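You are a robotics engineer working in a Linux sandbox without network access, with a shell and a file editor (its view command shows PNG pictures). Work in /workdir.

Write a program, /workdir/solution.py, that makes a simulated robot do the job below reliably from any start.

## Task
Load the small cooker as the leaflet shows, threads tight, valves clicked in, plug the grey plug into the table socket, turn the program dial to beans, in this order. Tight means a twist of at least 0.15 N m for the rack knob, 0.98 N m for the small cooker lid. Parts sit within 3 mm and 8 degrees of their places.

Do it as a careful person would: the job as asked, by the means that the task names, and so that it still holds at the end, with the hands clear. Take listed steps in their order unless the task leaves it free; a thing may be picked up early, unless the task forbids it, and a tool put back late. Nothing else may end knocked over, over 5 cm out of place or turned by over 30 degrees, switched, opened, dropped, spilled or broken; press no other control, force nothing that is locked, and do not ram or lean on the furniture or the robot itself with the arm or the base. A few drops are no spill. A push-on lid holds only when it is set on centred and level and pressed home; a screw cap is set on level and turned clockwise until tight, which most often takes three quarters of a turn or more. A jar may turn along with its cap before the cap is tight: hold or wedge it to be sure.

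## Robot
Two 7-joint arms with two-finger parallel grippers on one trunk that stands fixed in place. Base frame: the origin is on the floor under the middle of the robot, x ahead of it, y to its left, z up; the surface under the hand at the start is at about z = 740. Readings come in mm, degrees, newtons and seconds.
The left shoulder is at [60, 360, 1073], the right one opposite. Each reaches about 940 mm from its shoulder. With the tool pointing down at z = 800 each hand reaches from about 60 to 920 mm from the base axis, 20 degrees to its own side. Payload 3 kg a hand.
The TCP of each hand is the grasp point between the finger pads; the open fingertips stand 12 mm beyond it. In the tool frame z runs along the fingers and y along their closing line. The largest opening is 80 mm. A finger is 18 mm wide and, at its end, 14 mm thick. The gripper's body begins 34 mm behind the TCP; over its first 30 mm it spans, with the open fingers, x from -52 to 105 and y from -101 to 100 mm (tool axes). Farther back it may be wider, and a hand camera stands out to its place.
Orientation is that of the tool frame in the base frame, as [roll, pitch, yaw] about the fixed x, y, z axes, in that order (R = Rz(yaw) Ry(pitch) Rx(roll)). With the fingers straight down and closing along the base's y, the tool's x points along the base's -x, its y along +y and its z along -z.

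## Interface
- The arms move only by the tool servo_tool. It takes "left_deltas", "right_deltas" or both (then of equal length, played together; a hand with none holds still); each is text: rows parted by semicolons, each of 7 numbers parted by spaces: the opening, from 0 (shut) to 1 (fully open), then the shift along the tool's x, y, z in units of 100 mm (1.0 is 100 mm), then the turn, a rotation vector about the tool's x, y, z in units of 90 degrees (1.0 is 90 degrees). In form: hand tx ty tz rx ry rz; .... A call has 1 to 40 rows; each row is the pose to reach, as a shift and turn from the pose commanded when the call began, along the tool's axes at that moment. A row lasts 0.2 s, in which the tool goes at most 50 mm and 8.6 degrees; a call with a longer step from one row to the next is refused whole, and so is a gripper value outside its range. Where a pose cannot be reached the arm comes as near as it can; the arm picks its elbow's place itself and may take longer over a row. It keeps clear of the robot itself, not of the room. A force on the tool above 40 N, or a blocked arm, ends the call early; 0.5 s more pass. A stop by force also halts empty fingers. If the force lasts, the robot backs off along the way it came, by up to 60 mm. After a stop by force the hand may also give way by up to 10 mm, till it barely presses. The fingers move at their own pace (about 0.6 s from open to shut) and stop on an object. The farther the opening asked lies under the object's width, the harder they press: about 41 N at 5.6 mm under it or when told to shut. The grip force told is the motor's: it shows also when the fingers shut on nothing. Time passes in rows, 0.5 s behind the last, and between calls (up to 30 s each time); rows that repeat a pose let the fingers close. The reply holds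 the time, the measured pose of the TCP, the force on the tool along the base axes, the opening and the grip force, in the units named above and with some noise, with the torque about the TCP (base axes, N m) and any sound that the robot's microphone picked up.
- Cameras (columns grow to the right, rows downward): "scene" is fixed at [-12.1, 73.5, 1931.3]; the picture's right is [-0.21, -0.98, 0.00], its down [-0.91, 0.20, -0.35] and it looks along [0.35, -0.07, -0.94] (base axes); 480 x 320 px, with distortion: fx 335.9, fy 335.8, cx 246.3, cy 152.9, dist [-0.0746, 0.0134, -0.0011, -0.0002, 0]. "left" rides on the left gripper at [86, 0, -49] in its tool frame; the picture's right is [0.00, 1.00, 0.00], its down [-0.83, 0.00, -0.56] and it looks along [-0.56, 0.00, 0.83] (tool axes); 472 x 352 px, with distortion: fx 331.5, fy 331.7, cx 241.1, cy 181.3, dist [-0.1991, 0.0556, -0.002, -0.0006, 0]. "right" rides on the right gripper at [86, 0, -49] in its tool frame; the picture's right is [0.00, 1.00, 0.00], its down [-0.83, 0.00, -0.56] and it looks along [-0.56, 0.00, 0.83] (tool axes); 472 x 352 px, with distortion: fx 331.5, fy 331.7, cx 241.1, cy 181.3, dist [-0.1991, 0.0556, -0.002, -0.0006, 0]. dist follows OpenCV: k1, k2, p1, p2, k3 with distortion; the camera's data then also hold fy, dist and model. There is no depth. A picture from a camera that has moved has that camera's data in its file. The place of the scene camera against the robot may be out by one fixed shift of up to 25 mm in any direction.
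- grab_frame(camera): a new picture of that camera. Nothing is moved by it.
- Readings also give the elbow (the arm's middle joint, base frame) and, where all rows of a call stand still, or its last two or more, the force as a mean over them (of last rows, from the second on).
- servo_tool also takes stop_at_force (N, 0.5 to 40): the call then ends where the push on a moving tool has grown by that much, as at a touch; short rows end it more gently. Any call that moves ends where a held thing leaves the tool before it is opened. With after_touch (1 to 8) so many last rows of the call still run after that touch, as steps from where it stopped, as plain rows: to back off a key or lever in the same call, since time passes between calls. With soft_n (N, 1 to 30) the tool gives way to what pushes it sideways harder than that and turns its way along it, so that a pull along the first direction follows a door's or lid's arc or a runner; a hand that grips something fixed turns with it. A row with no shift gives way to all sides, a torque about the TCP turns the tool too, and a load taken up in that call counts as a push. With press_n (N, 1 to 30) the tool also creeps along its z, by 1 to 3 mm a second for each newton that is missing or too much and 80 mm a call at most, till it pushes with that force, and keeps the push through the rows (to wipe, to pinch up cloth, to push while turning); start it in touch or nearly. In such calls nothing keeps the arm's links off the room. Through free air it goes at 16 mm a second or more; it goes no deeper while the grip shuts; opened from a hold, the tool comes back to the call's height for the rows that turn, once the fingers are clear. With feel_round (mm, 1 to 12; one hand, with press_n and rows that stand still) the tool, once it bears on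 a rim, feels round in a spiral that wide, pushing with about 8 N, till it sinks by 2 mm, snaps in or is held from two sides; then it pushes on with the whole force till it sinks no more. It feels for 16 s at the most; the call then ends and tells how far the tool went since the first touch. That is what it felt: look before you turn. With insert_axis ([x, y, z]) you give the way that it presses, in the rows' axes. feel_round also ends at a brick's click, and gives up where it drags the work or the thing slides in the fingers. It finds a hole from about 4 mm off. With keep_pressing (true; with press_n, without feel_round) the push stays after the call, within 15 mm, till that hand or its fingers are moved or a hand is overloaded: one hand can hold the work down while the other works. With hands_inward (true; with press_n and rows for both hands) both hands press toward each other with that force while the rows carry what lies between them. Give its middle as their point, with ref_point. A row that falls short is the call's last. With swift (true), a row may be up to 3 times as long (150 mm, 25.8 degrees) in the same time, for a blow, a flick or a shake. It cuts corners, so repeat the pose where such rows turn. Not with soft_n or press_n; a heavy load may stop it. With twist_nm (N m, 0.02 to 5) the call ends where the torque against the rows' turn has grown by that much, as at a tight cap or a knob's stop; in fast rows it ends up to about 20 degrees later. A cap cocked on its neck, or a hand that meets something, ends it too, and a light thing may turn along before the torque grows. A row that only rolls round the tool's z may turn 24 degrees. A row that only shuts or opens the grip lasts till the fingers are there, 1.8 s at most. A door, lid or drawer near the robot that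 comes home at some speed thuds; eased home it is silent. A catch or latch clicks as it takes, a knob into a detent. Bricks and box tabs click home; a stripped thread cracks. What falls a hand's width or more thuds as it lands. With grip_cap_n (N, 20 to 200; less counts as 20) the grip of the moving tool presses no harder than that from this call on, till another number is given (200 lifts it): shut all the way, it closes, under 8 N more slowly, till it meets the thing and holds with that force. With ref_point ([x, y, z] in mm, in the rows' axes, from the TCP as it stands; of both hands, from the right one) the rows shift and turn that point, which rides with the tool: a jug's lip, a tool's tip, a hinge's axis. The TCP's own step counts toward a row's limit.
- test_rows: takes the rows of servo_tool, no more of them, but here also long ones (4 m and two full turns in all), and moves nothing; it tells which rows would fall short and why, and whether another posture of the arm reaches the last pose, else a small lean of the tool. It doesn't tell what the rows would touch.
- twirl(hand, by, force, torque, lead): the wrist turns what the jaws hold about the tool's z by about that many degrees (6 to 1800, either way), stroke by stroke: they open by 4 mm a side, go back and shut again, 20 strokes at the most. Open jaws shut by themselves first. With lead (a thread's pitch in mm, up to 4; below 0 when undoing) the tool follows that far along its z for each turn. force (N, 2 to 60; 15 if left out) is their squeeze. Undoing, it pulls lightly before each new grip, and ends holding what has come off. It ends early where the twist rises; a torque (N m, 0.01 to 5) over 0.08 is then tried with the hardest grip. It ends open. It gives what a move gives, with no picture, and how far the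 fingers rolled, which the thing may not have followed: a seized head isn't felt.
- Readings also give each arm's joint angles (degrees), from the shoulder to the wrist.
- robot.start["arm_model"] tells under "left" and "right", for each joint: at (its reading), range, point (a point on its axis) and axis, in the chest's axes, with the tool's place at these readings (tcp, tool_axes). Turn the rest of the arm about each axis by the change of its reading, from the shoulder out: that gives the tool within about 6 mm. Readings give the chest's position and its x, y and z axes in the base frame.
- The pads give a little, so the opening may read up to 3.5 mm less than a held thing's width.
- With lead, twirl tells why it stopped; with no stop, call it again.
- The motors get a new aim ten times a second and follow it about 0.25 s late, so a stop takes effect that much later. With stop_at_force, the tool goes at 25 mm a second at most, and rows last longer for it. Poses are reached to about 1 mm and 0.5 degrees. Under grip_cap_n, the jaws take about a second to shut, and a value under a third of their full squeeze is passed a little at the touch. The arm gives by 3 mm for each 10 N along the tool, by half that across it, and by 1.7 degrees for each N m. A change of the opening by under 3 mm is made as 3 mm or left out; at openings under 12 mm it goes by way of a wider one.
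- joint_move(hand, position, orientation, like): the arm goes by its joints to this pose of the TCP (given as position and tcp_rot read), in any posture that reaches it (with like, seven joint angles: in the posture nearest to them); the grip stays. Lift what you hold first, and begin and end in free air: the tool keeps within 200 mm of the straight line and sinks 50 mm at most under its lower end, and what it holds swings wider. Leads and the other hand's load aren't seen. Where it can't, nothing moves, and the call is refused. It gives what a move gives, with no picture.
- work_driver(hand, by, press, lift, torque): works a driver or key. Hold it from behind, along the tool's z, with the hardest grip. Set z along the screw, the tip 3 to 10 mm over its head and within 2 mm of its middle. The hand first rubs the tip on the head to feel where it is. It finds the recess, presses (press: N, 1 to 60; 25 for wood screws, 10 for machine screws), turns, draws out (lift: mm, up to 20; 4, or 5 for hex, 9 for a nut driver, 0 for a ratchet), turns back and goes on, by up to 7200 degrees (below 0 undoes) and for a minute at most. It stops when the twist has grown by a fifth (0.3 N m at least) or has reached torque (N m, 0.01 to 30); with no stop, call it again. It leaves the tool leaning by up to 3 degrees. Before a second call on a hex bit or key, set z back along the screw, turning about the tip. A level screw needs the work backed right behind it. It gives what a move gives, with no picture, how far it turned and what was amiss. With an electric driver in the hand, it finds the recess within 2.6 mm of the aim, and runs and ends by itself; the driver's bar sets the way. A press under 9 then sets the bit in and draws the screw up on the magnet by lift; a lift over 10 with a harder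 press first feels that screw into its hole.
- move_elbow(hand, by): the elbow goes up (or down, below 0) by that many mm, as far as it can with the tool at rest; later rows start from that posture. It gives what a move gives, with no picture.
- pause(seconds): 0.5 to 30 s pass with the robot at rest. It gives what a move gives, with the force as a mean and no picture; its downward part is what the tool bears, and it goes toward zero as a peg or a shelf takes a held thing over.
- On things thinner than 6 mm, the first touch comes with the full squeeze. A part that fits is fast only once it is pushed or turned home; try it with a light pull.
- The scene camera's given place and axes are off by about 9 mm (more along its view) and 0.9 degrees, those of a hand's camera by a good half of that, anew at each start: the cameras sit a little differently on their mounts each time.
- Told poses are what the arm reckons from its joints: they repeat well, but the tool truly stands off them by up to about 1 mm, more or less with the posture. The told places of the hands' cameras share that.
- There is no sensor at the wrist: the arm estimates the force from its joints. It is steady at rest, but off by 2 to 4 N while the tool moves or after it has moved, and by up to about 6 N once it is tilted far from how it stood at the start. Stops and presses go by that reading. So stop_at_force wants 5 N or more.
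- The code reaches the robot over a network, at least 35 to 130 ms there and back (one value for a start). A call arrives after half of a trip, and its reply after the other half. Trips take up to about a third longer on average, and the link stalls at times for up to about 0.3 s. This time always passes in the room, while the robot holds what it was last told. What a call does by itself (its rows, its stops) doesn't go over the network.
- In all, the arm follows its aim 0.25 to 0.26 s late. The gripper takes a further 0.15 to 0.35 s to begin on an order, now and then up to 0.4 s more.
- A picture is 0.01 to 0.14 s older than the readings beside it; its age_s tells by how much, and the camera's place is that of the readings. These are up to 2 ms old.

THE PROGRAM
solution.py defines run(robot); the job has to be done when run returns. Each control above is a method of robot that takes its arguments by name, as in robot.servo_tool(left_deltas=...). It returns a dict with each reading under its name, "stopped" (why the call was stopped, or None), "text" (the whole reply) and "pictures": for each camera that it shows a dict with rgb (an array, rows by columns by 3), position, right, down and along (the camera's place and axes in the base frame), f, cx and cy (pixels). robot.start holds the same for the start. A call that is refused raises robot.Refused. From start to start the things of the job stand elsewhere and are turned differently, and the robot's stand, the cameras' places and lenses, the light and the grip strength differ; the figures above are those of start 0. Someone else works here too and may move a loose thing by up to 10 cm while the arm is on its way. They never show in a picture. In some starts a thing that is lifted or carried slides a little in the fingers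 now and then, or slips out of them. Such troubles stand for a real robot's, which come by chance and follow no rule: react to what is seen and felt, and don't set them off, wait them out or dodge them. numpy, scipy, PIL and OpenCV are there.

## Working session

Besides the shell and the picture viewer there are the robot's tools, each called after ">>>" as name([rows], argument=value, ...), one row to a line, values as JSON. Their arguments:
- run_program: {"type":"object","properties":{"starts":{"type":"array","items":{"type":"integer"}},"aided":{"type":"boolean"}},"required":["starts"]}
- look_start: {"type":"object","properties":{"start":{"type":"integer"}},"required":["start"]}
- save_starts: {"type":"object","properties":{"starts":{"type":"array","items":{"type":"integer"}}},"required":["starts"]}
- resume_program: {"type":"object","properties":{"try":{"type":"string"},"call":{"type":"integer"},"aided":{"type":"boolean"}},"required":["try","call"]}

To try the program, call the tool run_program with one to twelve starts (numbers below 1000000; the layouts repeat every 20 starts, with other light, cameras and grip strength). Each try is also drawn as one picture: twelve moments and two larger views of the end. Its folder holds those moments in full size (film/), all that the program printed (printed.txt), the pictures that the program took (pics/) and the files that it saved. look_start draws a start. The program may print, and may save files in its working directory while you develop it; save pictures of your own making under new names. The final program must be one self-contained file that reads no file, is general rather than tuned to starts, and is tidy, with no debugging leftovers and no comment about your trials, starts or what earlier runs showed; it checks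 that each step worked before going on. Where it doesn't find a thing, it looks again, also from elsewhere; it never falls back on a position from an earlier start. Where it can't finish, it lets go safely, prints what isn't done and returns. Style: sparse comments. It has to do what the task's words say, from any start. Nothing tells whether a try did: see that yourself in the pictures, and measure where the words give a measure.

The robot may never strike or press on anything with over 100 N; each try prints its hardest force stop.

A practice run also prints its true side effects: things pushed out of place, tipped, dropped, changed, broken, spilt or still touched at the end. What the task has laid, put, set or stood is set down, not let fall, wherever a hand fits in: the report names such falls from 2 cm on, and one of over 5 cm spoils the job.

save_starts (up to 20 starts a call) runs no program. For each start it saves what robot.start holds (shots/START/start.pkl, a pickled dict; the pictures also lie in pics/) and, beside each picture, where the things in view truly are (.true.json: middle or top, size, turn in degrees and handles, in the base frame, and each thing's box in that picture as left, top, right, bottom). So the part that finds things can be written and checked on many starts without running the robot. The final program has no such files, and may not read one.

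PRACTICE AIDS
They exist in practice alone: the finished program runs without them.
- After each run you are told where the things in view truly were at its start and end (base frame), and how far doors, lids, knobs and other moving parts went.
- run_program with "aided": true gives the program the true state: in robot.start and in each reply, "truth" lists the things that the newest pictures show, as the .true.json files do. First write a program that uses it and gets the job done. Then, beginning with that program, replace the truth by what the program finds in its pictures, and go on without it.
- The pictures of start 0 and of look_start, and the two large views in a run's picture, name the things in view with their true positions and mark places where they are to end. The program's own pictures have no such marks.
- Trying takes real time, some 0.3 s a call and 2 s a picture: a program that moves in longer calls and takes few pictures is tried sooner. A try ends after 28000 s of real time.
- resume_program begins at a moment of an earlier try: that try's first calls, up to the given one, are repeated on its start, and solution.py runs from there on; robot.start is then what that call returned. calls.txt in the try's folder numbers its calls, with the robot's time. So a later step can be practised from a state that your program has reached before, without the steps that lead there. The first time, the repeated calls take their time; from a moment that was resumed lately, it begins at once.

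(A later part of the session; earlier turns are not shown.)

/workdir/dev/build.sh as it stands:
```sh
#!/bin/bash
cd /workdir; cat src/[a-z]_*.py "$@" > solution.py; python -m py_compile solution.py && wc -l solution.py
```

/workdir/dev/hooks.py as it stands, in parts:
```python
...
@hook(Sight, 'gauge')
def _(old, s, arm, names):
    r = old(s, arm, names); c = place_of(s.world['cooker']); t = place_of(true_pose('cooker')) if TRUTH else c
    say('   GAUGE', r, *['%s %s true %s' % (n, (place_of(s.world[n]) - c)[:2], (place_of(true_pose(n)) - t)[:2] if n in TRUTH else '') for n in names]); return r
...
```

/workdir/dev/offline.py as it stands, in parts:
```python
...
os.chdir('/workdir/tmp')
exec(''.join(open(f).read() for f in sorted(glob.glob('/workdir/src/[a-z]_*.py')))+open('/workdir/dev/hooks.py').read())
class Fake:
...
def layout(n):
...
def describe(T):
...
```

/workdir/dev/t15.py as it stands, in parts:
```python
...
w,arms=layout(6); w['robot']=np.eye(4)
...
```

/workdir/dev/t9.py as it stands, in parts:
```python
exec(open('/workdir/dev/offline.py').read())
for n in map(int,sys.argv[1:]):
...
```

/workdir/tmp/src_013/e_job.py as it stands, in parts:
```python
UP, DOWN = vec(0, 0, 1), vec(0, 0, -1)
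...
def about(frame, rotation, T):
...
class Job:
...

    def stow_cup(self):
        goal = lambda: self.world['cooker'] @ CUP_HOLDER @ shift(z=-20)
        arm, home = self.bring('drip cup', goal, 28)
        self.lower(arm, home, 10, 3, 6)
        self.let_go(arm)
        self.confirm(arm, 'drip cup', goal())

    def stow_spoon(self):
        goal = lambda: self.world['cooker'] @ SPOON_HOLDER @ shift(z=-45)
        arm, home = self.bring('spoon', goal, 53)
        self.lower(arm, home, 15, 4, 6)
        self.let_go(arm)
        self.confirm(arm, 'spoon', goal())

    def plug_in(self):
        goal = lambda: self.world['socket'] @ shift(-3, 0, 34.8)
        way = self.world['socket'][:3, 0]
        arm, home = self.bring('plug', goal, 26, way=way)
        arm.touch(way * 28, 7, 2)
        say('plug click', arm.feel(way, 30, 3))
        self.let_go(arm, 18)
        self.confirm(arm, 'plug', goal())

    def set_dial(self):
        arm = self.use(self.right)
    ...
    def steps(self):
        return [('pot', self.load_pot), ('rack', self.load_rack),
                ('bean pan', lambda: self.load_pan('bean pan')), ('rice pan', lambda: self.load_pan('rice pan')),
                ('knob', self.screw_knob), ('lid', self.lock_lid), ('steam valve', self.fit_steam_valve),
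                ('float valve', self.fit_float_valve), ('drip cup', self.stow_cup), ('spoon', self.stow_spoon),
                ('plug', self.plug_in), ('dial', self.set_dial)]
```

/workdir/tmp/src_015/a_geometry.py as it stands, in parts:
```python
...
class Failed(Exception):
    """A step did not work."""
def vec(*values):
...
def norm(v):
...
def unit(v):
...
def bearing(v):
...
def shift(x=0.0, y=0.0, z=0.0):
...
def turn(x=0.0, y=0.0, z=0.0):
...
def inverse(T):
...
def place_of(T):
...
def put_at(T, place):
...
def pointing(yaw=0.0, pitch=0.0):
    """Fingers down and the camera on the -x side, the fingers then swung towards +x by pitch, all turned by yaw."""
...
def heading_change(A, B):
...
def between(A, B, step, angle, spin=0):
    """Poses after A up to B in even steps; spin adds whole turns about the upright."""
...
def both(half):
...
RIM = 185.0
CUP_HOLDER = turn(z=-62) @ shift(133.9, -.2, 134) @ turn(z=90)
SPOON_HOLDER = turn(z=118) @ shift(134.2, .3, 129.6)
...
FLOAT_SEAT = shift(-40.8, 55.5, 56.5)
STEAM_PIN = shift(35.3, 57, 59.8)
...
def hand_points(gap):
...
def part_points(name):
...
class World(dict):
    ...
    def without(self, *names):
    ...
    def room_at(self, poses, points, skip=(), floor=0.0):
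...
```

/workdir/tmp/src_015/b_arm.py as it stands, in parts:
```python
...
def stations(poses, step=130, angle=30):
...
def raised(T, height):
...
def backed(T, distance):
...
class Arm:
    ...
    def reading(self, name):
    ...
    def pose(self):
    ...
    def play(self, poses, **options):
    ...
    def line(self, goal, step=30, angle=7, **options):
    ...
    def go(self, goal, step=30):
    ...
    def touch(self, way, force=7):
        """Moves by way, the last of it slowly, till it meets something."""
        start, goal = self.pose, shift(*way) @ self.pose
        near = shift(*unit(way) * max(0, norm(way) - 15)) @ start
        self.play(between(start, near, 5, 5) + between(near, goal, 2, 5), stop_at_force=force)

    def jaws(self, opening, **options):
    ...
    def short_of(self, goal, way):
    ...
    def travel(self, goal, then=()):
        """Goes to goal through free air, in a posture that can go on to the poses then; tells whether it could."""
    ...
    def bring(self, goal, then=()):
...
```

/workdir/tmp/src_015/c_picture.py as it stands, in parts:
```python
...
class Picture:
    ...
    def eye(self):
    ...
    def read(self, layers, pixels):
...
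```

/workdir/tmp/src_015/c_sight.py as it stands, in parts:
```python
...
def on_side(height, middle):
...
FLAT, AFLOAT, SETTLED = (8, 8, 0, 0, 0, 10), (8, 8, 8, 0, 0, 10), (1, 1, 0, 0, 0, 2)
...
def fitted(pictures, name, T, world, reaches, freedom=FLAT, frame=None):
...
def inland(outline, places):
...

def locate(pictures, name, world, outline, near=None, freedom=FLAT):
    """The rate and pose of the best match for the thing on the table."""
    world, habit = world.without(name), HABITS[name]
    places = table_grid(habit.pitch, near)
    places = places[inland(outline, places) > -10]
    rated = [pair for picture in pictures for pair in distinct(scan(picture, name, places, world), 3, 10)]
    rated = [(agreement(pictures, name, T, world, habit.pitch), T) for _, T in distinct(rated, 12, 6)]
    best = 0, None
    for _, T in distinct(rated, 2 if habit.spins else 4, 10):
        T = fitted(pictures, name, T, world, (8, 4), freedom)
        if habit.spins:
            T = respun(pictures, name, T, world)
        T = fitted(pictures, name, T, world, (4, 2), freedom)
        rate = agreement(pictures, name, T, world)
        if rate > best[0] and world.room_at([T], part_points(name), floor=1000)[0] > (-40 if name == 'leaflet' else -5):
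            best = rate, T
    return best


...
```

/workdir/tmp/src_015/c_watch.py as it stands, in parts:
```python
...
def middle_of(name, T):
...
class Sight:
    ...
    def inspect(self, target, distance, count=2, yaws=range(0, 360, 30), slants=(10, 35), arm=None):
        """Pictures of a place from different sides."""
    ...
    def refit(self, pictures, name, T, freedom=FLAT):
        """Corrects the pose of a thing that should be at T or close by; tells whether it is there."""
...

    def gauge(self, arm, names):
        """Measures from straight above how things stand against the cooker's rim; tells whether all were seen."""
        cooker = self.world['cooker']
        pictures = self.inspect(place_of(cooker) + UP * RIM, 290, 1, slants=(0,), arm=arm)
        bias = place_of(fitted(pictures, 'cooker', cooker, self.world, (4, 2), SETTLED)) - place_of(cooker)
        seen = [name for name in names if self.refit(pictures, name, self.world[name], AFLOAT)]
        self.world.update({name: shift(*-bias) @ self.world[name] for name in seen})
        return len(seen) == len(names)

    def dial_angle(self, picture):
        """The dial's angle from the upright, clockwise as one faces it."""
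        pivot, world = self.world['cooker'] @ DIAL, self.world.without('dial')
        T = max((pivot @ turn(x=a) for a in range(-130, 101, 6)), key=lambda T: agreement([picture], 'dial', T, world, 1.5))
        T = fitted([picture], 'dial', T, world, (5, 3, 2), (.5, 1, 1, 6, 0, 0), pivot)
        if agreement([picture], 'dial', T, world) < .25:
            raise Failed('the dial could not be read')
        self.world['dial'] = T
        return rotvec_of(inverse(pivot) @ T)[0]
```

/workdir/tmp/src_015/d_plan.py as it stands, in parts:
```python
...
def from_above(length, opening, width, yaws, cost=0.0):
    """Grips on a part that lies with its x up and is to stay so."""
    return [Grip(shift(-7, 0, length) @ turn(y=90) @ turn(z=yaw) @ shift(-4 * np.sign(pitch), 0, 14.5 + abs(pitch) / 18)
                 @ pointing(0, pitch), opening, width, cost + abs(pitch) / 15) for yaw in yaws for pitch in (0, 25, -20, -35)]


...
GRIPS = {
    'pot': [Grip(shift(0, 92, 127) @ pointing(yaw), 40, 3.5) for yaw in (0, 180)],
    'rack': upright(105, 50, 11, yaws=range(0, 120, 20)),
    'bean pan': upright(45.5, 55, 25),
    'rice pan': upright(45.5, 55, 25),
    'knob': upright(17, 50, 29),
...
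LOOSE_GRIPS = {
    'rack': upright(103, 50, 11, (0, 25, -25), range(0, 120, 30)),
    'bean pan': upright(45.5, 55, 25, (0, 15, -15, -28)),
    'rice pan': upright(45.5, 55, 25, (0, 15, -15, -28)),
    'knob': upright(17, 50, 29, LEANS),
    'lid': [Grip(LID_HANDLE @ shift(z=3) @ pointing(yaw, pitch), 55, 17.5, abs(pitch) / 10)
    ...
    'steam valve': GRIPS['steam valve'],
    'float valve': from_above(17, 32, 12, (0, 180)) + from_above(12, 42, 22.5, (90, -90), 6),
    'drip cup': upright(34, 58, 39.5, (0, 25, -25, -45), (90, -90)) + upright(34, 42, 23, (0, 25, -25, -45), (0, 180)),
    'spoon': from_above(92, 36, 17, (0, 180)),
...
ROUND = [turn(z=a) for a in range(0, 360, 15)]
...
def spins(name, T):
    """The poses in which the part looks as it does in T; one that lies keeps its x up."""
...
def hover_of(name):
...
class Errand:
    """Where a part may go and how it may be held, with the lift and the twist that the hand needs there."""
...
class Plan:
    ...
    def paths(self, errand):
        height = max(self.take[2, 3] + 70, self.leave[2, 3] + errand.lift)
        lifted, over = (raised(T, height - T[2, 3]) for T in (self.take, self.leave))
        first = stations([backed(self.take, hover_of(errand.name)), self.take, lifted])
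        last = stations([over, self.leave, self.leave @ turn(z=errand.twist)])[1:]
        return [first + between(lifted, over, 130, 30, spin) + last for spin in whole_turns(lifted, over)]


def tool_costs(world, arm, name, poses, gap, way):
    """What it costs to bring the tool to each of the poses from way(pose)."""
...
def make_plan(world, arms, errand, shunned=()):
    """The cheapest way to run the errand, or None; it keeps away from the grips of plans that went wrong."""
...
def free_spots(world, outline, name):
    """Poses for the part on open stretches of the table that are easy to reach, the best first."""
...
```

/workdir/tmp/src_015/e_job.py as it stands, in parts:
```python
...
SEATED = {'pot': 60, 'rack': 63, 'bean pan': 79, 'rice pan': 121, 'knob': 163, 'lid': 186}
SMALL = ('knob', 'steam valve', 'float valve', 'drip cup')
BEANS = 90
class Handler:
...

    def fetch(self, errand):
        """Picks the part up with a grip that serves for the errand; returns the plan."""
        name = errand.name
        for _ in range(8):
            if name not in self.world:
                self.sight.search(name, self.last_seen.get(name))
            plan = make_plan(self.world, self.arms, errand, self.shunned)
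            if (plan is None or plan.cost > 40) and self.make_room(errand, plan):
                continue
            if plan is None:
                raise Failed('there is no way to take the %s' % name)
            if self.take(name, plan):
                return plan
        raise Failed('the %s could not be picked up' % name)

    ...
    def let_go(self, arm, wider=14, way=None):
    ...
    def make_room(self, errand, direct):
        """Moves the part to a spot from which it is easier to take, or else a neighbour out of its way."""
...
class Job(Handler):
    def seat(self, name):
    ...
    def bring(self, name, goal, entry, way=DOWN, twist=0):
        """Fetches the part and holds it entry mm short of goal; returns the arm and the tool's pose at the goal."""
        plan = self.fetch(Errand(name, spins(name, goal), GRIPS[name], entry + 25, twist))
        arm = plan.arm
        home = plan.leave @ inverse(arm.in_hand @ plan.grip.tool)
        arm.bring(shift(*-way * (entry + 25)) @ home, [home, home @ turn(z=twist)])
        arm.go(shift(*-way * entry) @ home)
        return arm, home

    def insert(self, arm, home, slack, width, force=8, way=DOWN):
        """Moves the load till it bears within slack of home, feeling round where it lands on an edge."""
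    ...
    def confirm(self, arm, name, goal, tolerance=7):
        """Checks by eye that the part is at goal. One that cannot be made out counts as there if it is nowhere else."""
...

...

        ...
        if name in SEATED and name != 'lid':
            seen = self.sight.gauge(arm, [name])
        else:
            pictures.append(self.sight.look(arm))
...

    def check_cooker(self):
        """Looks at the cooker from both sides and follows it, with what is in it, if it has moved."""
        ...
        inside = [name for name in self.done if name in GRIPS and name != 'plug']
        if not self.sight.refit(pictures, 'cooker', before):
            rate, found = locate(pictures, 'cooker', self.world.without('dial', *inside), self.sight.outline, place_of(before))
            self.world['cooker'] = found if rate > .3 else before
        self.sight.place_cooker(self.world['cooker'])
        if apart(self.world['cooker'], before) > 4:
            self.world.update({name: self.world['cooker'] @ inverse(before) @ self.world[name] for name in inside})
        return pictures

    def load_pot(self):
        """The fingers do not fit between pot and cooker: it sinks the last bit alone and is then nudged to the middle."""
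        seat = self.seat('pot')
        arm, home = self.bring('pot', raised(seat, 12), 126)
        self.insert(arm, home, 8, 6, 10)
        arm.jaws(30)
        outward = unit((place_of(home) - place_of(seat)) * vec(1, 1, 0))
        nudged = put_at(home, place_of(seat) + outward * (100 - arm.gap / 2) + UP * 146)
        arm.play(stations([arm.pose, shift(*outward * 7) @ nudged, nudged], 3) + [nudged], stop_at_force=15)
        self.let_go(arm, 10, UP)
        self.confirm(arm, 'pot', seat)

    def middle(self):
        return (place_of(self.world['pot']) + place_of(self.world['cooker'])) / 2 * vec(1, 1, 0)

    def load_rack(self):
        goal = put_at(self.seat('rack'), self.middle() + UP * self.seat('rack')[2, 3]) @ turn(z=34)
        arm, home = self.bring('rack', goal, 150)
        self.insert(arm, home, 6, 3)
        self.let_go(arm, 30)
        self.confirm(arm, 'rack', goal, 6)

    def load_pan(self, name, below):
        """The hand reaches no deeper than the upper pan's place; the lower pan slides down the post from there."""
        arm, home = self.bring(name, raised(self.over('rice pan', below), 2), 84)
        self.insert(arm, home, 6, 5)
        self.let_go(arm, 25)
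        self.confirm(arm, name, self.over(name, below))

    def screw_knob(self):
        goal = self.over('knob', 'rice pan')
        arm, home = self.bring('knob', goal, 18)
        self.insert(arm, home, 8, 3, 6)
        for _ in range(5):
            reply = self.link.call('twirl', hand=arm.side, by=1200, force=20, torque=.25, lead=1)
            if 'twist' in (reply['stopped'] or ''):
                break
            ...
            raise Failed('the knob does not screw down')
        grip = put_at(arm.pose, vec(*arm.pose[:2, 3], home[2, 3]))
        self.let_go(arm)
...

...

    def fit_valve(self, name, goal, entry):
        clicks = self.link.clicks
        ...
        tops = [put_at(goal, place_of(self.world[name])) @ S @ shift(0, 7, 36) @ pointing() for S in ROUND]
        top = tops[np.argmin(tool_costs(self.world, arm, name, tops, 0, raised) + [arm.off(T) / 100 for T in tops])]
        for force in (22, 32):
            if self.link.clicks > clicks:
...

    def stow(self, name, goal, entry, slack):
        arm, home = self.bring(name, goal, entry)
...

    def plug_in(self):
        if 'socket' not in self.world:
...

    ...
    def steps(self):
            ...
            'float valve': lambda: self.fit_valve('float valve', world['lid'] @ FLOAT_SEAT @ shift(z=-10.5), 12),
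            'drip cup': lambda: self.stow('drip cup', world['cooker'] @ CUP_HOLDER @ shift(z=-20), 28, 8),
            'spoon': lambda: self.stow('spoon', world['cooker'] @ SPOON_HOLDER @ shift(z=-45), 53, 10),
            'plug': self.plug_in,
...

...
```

```bash
cd /workdir && python - <<'EOF'
import re
def sub(path, old, new, count=1):
    s=open(path).read()
    assert s.count(old)>=1, (path, old)
    open(path,'w').write(s.replace(old,new,count))
J='src/e_job.py'
# shun plans whose load cannot be carried on
sub(J,"""        arm.bring(shift(*-way * (entry + 25)) @ home, [home, home @ turn(z=twist)])
        arm.go(""","""        if not arm.travel(shift(*-way * (entry + 25)) @ home, [home, home @ turn(z=twist)]):
            self.shunned.append(plan)
            raise Failed('there is no way to carry the %s' % name)
        arm.go(""")
# pot
s=open(J).read()
a=s.index("    def load_pot(self):"); b=s.index("    def middle(self):")
s=s[:a]+'''    def load_pot(self):
        """The fingers do not fit between pot and cooker, so it sinks the last bit alone."""
        arm, home = self.bring('pot', raised(self.seat('pot'), 12), 126)
        self.insert(arm, home, 8, 6, 10)
        self.let_go(arm, 30, UP)
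        self.confirm(arm, 'pot', self.seat('pot'))
        self.centre_pot(arm)

    def centre_pot(self, arm):
        """Pushes the pot to the middle of the cooker by its rim, if it stands aside."""
        middle = aim = place_of(self.seat('pot'))
        for pushes in range(4):
            before = place_of(self.world['pot'])
            off = (before - middle) * vec(1, 1, 0)
            if norm(off) < 1.1:
                return
            aim = aim - off * .6 * (pushes > 0)
            arm.opening = 30
            ends = [shift(*(aim + unit(off) * 85 + UP * 146)) @ pointing(bearing(off) + side) for side in both(90)]
            end = ends[np.argmin(tool_costs(self.world, arm, 'pot', ends, 30, raised) + [arm.off(T) / 100 for T in ends])]
            start = shift(*unit(off) * 11) @ end
            if not arm.travel(raised(start, 35), [start]):
                return
            arm.play(stations([arm.pose, start], 10) + between(start, end, 2, 5) + [end] * 2)
            arm.line(end)
            arm.play([start, raised(start, 20), raised(start, 45)])
            self.move_stack(-off, ['pot'])
            if not self.sight.gauge(arm, ['pot']):
                return

    def move_stack(self, way, more=()):
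        for name in ('rack', 'bean pan', 'rice pan', 'knob', *more):
            if name in self.world and norm(place_of(self.world[name])[:2] - place_of(self.world['cooker'])[:2]) < 20:
                self.world[name] = shift(*way) @ self.world[name]

'''+s[b:]
a=s.index("        grip = put_at(arm.pose, vec(*arm.pose[:2, 3], home[2, 3]))"); b=s.index("    def fit_valve(")
s=s[:a]+'''        grip = inverse(put_at(goal, vec(*arm.pose[:2, 3], goal[2, 3]))) @ put_at(arm.pose, vec(*arm.pose[:2, 3], home[2, 3]))
        self.let_go(arm)
        self.confirm(arm, 'knob', goal)
        self.centre_pot(arm)
        self.centre_rack(arm)

    def centre_rack(self, arm):
        """Lifts the rack a little by its knob and sets it in the middle, if loading has shifted it."""
        for _ in range(3):
            knob = place_of(self.world['knob'])
            way = self.middle() - knob * vec(1, 1, 0)
            if norm(way) < 1:
                return
            grips = [shift(*knob) @ S @ GRIPS['knob'][0].tool for S in ROUND]
            grip = grips[np.argmin(tool_costs(self.world, arm, 'knob', grips, 45, raised) + [arm.off(T) / 100 for T in grips])]
            arm.opening = 45
            if not arm.travel(raised(grip, 40), [grip]):
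                return
            arm.go(raised(grip, 15))
            arm.line(grip, 4, stop_at_force=9)
            arm.jaws(0)
            moved = shift(*way) @ grip
            arm.play(stations([grip, raised(grip, 6), raised(moved, 6), moved], 1.5) + [moved])
            arm.jaws(45)
            arm.line(raised(moved, 50), 15)
            self.move_stack(way)
            if not self.sight.gauge(arm, ['knob']):
                return

    def lock_lid(self):
        arm, home = self.bring('lid', self.seat('lid') @ turn(z=-54), 22, twist=66)
        self.insert(arm, home, 5, 5, 14)
        axis, begun, twists = shift(*place_of(self.world['cooker'])), arm.pose, []

        def swivel(angle, **options):
            """Turns the lid clockwise and yields to the side, so that the cooker is not dragged along."""
            relief, start = arm.reading('contact_force') * vec(.11, .11, 0), arm.pose
            rows = [shift(*relief * f) @ about(axis, turn(z=-angle * f), start)
                    for f in np.linspace(0, 1, int(abs(angle)) // 3 + 2)[1:]]
            arm.play(rows + rows[-1:] * 3, **options)
            return -heading_change(begun, arm.pose)

        for stroke in (9, 12, 12, 7, 5, 5, 4, 3, 3, 3, 3):
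            turned = swivel(stroke, press_n=26)
            twists.append(arm.reading('moment')[2])
            if np.mean(twists[-2:]) > 1.33:
                break
        if turned < 38 or np.mean(sorted(twists)[-2:]) < 1.15:
            for _ in range(4):
                swivel(-(turned + 8) / 4)
            raise Failed('the lid does not lock')
        self.let_go(arm, 30)
        self.confirm(arm, 'lid', self.seat('lid') @ turn(z=-90))
        self.sight.refit(self.check_cooker(), 'lid', self.world['lid'], SETTLED)

'''+s[b:]
s=s.replace("""        grip = inverse(put_at(goal, vec(*arm.pose[:2, 3], goal[2, 3]))) @ put_at(arm.pose, vec(*arm.pose[:2, 3], home[2, 3]))
""","")
a=s.index("    def stow(self"); b=s.index("    def plug_in(")
s=s[:a]+'''    def stow_cup(self):
        goal = self.world['cooker'] @ CUP_HOLDER @ shift(z=-20)
        arm, home = self.bring('drip cup', goal, 28)
        self.insert(arm, home, 8, 4, 6)
        self.let_go(arm)
        self.confirm(arm, 'drip cup', goal, 5)

    def stow_spoon(self):
        """Dragged over the holder the spoon would turn in the fingers, so the slot is sought by single touches."""
        goal = self.world['cooker'] @ SPOON_HOLDER @ shift(z=-45)
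        arm, home = self.bring('spoon', goal, 53)
        for aside in (0, 2.2, -2.2, 4.4, -4.4, 6.6, -6.6):
            arm.go(raised(shift(*goal[:3, 0] * aside) @ home, 53))
            for depth in (18, 43):
                if not arm.touch(DOWN * depth, 6):
                    continue
                break
            if -5.5 < arm.short_of(home, DOWN) < 10:
                self.let_go(arm)
                return self.confirm(arm, 'spoon', goal, 5)
            arm.line(raised(arm.pose, 53 - arm.short_of(home, DOWN)), 10)
        raise Failed('the spoon does not go in')

'''+s[b:]
s=s.replace("""            for depth in (18, 43):
                if not arm.touch(DOWN * depth, 6):
                    continue
                break
""","""            if not arm.touch(DOWN * 18, 6):
                arm.touch(DOWN * 43, 8)
""")
s=s.replace("""lambda: self.stow('drip cup', world['cooker'] @ CUP_HOLDER @ shift(z=-20), 28, 8)""","self.stow_cup")
s=s.replace("""lambda: self.stow('spoon', world['cooker'] @ SPOON_HOLDER @ shift(z=-45), 53, 10)""","self.stow_spoon")
s=s.replace("""            seen = self.sight.gauge(arm, [name])
""","""            seen = self.sight.gauge(arm, name)
""").replace("gauge(arm, ['pot'])","gauge(arm, 'pot')").replace("gauge(arm, ['knob'])","gauge(arm, 'knob')")
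s=s.replace("""        if not self.sight.refit(pictures, 'cooker', before):
            rate, found = locate(pictures, 'cooker', self.world.without('dial', *inside), self.sight.outline, place_of(before))
            self.world['cooker'] = found if rate > .3 else before
""","""        if not self.sight.refit(pictures, 'cooker', before):
            top, rest = ('lid', shift(z=SEATED['lid']) @ turn(z=-90)) if 'lid' in inside else ('cooker', np.eye(4))
            rate, found = locate(pictures, top, self.world.without('cooker', 'dial', *inside), self.sight.outline,
                                 place_of(before), rest[2, 3])
            if rate > .3:
                self.sight.refit(pictures, 'cooker', found @ inverse(rest))
""")
open(J,'w').write(s)

sub('src/b_arm.py','''        """Moves by way, the last of it slowly, till it meets something."""''','''        """Moves by way, the last of it slowly, till it meets something; tells whether it did."""''')
sub('src/b_arm.py','''        self.play(between(start, near, 5, 5) + between(near, goal, 2, 5), stop_at_force=force)''','''        return bool(self.play(between(start, near, 5, 5) + between(near, goal, 2, 5), stop_at_force=force)['stopped'])''')
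sub('src/c_sight.py','''def locate(pictures, name, world, outline, near=None, freedom=FLAT):
    """The rate and pose of the best match for the thing on the table."""''','''def locate(pictures, name, world, outline, near=None, height=0.0):
    """The rate and pose of the best match for the thing on the table, or so high over it."""''')
sub('src/c_sight.py',"places = places[inland(outline, places) > -10]","places = places[inland(outline, places) > -10] + UP * height")
sub('src/c_sight.py',"(8, 4), freedom)","(8, 4))")
sub('src/c_sight.py',"T = fitted(pictures, name, T, world, (4, 2), freedom)","T = fitted(pictures, name, T, world, (4, 2))")
s=open('src/c_watch.py').read()
a=s.index("    def gauge("); b=s.index("    def dial_angle(")
s=s[:a]+'''    def gauge(self, arm, name):
        """Measures from straight above how the part and the pot stand in the cooker; tells whether the part was seen."""
        cooker = self.world['cooker']
        pictures = self.inspect(place_of(cooker) + UP * RIM, 290, 1, slants=(0,), arm=arm)
        bias = place_of(fitted(pictures, 'cooker', cooker, self.world, (4, 2), SETTLED)) - place_of(cooker)
        seen = [part for part in {'pot', name} if self.refit(pictures, part, self.world[part])]
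        self.world.update({part: shift(*-bias) @ self.world[part] for part in seen})
        return name in seen

'''+s[b:]
open('src/c_watch.py','w').write(s)
sub('dev/hooks.py',"""def _(old, s, arm, names):
    r = old(s, arm, names); c""","""def _(old, s, arm, name):
    r = old(s, arm, name); names = sorted({'pot', name}); c""")
# float valve grips
sub('src/d_plan.py',"""for yaw in yaws for pitch in (0, 25, -20, -35)]""","""for yaw in yaws for pitch in (0, 25, 37, -20, -35, -50)]""")
sub('src/d_plan.py',"""    'float valve': from_above(17, 32, 12, (0, 180)) + from_above(12, 42, 22.5, (90, -90), 6),""",
"""    'float valve': from_above(17, 32, 12, (0, 180)) + from_above(12, 42, 22.5, (90, -90), 6)
    + from_above(18, 32, 14, (-15, 15, 165, 195), 4),""")
sub('src/d_plan.py',"first = stations([backed(self.take, hover_of(errand.name)), self.take, lifted])","first = stations([backed(self.take, hover_of(errand.name)), self.take, lifted], 70)")
EOF
grep -n "self.world\['cooker'\]" src/e_job.py | head -30; sed -n '/def check_cooker/,/return pictures/p' src/e_job.py
```

```text
141:        return self.world['cooker'] @ shift(z=SEATED[name])
195:        before, pictures = self.world['cooker'], []
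208:        self.sight.place_cooker(self.world['cooker'])
209:        if apart(self.world['cooker'], before) > 4:
210:            self.world.update({name: self.world['cooker'] @ inverse(before) @ self.world[name] for name in inside})
245:            if name in self.world and norm(place_of(self.world[name])[:2] - place_of(self.world['cooker'])[:2]) < 20:
249:        return (place_of(self.world['pot']) + place_of(self.world['cooker'])) / 2 * vec(1, 1, 0)
307:        axis, begun, twists = shift(*place_of(self.world['cooker'])), arm.pose, []
354:        goal = self.world['cooker'] @ CUP_HOLDER @ shift(z=-20)
362:        goal = self.world['cooker'] @ SPOON_HOLDER @ shift(z=-45)
395:        pivot = self.world['cooker'] @ DIAL
    def check_cooker(self):
        """Looks at the cooker from both sides and follows it, with what is in it, if it has moved."""
        before, pictures = self.world['cooker'], []
        for holder in (CUP_HOLDER, SPOON_HOLDER):
            target = place_of(before @ holder)
            outward = bearing(target - place_of(before))
            pictures += self.sight.inspect(target * .5 + place_of(before @ shift(z=240)) * .5, 300, 1,
                                           outward + 180 + vec(-25, 0, 25), (20, 30))
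        inside = [name for name in self.done if name in GRIPS and name != 'plug']
        if not self.sight.refit(pictures, 'cooker', before):
            top, rest = ('lid', shift(z=SEATED['lid']) @ turn(z=-90)) if 'lid' in inside else ('cooker', np.eye(4))
            rate, found = locate(pictures, top, self.world.without('cooker', 'dial', *inside), self.sight.outline,
                                 place_of(before), rest[2, 3])
            if rate > .3:
                self.sight.refit(pictures, 'cooker', found @ inverse(rest))
        self.sight.place_cooker(self.world['cooker'])
        if apart(self.world['cooker'], before) > 4:
            self.world.update({name: self.world['cooker'] @ inverse(before) @ self.world[name] for name in inside})
        return pictures
```

```bash
cd /workdir && python - <<'EOF'
J='src/e_job.py'
s=open(J).read()
a=s.index("        inside = [name for name in self.done if name in GRIPS and name != 'plug']"); b=s.index("    def load_pot(self):")
s=s[:a]+'''        riders = {name: inverse(before) @ self.world[name] for name in ['cooker', 'dial', *self.done] if name != 'plug'}
        if not self.sight.refit(pictures, 'cooker', before):
            top = 'lid' if 'lid' in riders else 'cooker'
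            rate, found = locate(pictures, top, self.world.without(*riders), self.sight.outline,
                                 place_of(before), SEATED.get(top, 0))
            if rate > .3:
                self.world.update({name: found @ inverse(riders[top]) @ T for name, T in riders.items()})
                self.sight.refit(pictures, 'cooker', self.world['cooker'])
        self.world.update({name: self.world['cooker'] @ T for name, T in riders.items()})
        return pictures

'''+s[b:]
a=s.index("    def centre_rack(self"); b=s.index("    def lock_lid(")
s=s[:a]+'''    def centre_rack(self, arm):
        """Lifts the rack a little by its knob and sets it in the middle, if loading has shifted it."""
        grips = [T @ GRIPS['knob'][0].tool for T in spins('knob', shift(*place_of(self.world['knob'])))]
        grip = self.easiest(arm, 'knob', grips, 45)
        for _ in range(3):
            way = self.middle() - place_of(self.world['knob']) * vec(1, 1, 0)
            arm.opening = 45
            if norm(way) < 1.1 or not arm.travel(raised(grip, 40), [grip]):
                return
            arm.go(raised(grip, 15))
            arm.line(grip, 4, stop_at_force=9)
            arm.jaws(0)
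            moved = shift(*way) @ grip
            arm.play(stations([grip, raised(grip, 6), raised(moved, 6), moved], 1.5) + [moved])
            grip = moved
            arm.jaws(45)
            arm.line(raised(grip, 50), 15)
            self.move_stack(way)
            if not self.sight.gauge(arm, 'knob'):
                return

'''+s[b:]
s=s.replace("""            end = ends[np.argmin(tool_costs(self.world, arm, 'pot', ends, 30, raised) + [arm.off(T) / 100 for T in ends])]
""","""            end = self.easiest(arm, 'pot', ends, 30)
""")
s=s.replace("""        top = tops[np.argmin(tool_costs(self.world, arm, name, tops, 0, raised) + [arm.off(T) / 100 for T in tops])]
""","""        top = self.easiest(arm, name, tops, 0)
""")
s=s.replace("""    def fetch(self, errand):""","""    def easiest(self, arm, name, poses, gap):
        return poses[np.argmin(tool_costs(self.world, arm, name, poses, gap, raised) + [arm.off(T) / 100 for T in poses])]

    def fetch(self, errand):""")
s=s.replace("""            before = place_of(self.world['pot'])
            off = (before - middle) * vec(1, 1, 0)
""","""            off = (place_of(self.world['pot']) - middle) * vec(1, 1, 0)
""")
open(J,'w').write(s)
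EOF
export OMP_NUM_THREADS=1 OPENBLAS_NUM_THREADS=1
cat > dev/t16.py <<'EOF'
# plan for small parts at random places
exec(open('/workdir/dev/offline.py').read())
rng=np.random.default_rng(int(sys.argv[1])); name=sys.argv[2]; N=int(sys.argv[3])
for k in range(N):
    n=rng.integers(20); w,arms=layout(n); w['robot']=np.eye(4); c=w['cooker']; C=place_of(c)
    outline=np.array([[-1,0,C[0]-310],[1,0,-C[0]-387],[0,1,-C[1]-592],[0,-1,C[1]-592]])
    lid=c@shift(z=186)@turn(z=-90)
    order=['pot','rack','bean pan','rice pan','knob','lid','steam valve','float valve','drip cup','spoon']
    for o in order[:order.index(name)]:
        w.pop(o,None)
        if o=='lid': w[o]=lid
    rest={'float valve':on_side(6.5,12)}.get(name,np.eye(4))
    while True:
        r=rng.uniform(130,200); a=rng.uniform(90,270)
        T=shift(*(C+r*vec(np.cos(np.radians(a)),np.sin(np.radians(a)),0)))@turn(z=rng.uniform(0,360))@rest
        if w.room_at([T],part_points(name),[name],floor=1000)[0]>12: break
    w[name]=T; notes=[]
    g,entry={'knob':(c@shift(z=163),18),'steam valve':(lid@STEAM_PIN@shift(z=-8),14),'float valve':(lid@FLOAT_SEAT@shift(z=-6.5),12),'drip cup':(c@CUP_HOLDER@shift(z=-20),28)}[name]
    class H(Handler):
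        def __init__(s): s.world,s.arms,s.done,s.shunned=w,arms,order[:order.index(name)],[]; s.sight=s; s.outline=outline
        def move_aside(s,name,p): notes.append('aside %s c%.0f'%(name,p.cost)); w[name]=p.leave@inverse(p.grip.tool)
    h=H(); t0=time.time(); off=(middle_of(name,T)-C)[:2].round(); hd=round(bearing(T[:3,2 if name=='float valve' else 0]))
    e=Errand(name,spins(name,g),GRIPS[name],entry+25)
    for _ in range(4):
        p=make_plan(w,arms,e)
        if p and p.cost<=40: break
        if not h.make_room(e,p): break
    print(n,C[:2].round(),off,hd,'%.0f'%p.cost if p else 'NONE',notes,'%.0fs'%(time.time()-t0),flush=True)
EOF
(timeout 500 python dev/t16.py 1 "float valve" 24 > tmp/o1.txt 2>&1 &  timeout 500 python dev/t9.py 6 8 > tmp/o2.txt 2>&1; timeout 300 python dev/t16.py 2 "drip cup" 14 >> tmp/o2.txt 2>&1; wait); cat tmp/o1.txt tmp/o2.txt
```

```text
9 [490. -74.] [-86. 177.] 162 12 [] 1s
10 [590. -74.] [-157.  -25.] -170 26 ['aside drip cup c12'] 4s
17 [540.  26.] [-144.   85.] 104 13 ['aside float valve c20'] 3s
15 [540. -24.] [-149.   22.] -132 NONE ['aside drip cup c5'] 8s
7 [590. -24.] [-106.   98.] 90 12 ['aside float valve c27'] 2s
8 [490. -24.] [-149.    7.] 173 12 ['aside float valve c20'] 3s
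14 [490. -74.] [-179.  -23.] -80 12 ['aside float valve c291'] 3s
19 [590.  26.] [ -14. -141.] 6 13 ['aside float valve c222'] 2s
5 [640. -24.] [-112. -133.] 41 18 ['aside float valve c9'] 2s
2 [590. -74.] [-24. 193.] 10 12 ['aside float valve c12'] 2s
17 [540.  26.] [-121.  -58.] 127 NONE ['aside drip cup c6'] 7s
9 [490. -74.] [-125.  117.] 122 12 [] 1s
11 [540. -24.] [-116. -118.] -127 18 [] 1s
10 [590. -74.] [-157. -102.] 103 26 ['aside float valve c12'] 3s
17 [540.  26.] [-105.  154.] -151 13 ['aside float valve c15'] 2s
3 [ 490. -124.] [ -80. -172.] 136 9 ['aside float valve c18'] 2s
6 [540. -24.] [ -3. 149.] 52 11 [] 0s
9 [490. -74.] [ -89. -157.] -79 15 [] 1s
9 [490. -74.] [-100. -143.] 167 27 ['aside float valve c16'] 2s
4 [540. -24.] [-140.    8.] 142 NONE ['aside drip cup c7'] 7s
15 [540. -24.] [-13. 171.] 62 11 [] 1s
8 [490. -24.] [-100. -166.] 139 22 ['aside float valve c11'] 2s
1 [540. -24.] [ -98. -110.] -104 33 [] 0s
13 [540. -24.] [-37. 184.] 117 12 [] 1s
start 6 [540. -24.] l8 l13 l9 l15 r9 r12 r6 ? r26 r10 r7 7s
start 8 [490. -24.] l8 r14 l9 l9 l5 l13 r5 l18 r23 l21 r8 13s
   rice pan [-208.  519.]: None
     aside rice pan left c9 p[282. 495. 786.] tilt 28 to az -164, cam az -164 z0.5 -> [520. 390. 786.]
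   knob [-162.  -47.]: None
     aside knob left c14 p[328. -71. 757.] tilt 15 to az -1, cam az 179 z-0.3 -> [520. 240. 757.]
   spoon [ -39. -557.]: None
     aside spoon right c6 p[ 366. -558.  756.] tilt 35 to az 165, cam az 165 z0.6 -> [ 368. -358.  756.]
16 [ 590. -124.] [ -83. -126.] 33 9 ['aside drip cup c20'] 2s
5 [640. -24.] [-130. -113.] 68 9 ['aside drip cup c7'] 2s
17 [540.  26.] [-168.   59.] 67 24 [] 0s
1 [540. -24.] [-155.  100.] -27 19 ['aside drip cup c5'] 3s
4 [540. -24.] [-59. 169.] 38 18 [] 1s
9 [490. -74.] [-170.  -83.] 146 21 ['aside drip cup c40'] 4s
11 [540. -24.] [ -72. -156.] 158 11 [] 1s
10 [590. -74.] [-136.  -94.] 122 31 [] 1s
15 [540. -24.] [-45. 138.] 14 NONE [] 5s
10 [590. -74.] [-177.   24.] -37 30 ['aside drip cup c10'] 2s
6 [540. -24.] [ -13. -156.] -147 9 ['aside drip cup c12'] 2s
16 [ 590. -124.] [-176.   53.] 71 15 [] 1s
19 [590.  26.] [-161.    6.] -137 20 ['aside drip cup c23'] 3s
3 [ 490. -124.] [ -32. -162.] -90 16 ['aside drip cup c94'] 2s
```

```bash
cd /workdir && export OMP_NUM_THREADS=1 OPENBLAS_NUM_THREADS=1; cat >> dev/t15.py <<'EOF'
e=Errand(name,[T for T in free_spots(w,outline,name)],LOOSE_GRIPS[name])
p=make_plan(w,arms,e); print(p and (p.cost,p.arm.side,describe(p.take),p.grip.width,w.room_at([p.take],hand_points(32),[name],floor=15)))
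EOF
python dev/t15.py | tail -1; dev/build.sh dev/hooks.py; python -c "import solution"
```

```text
(np.float64(22.933869444952776), 'right', 'p[379. -47. 756.] tilt 37 to az -12, cam az 168 z-0.6', 12, array([2.5]))
1943 solution.py
```

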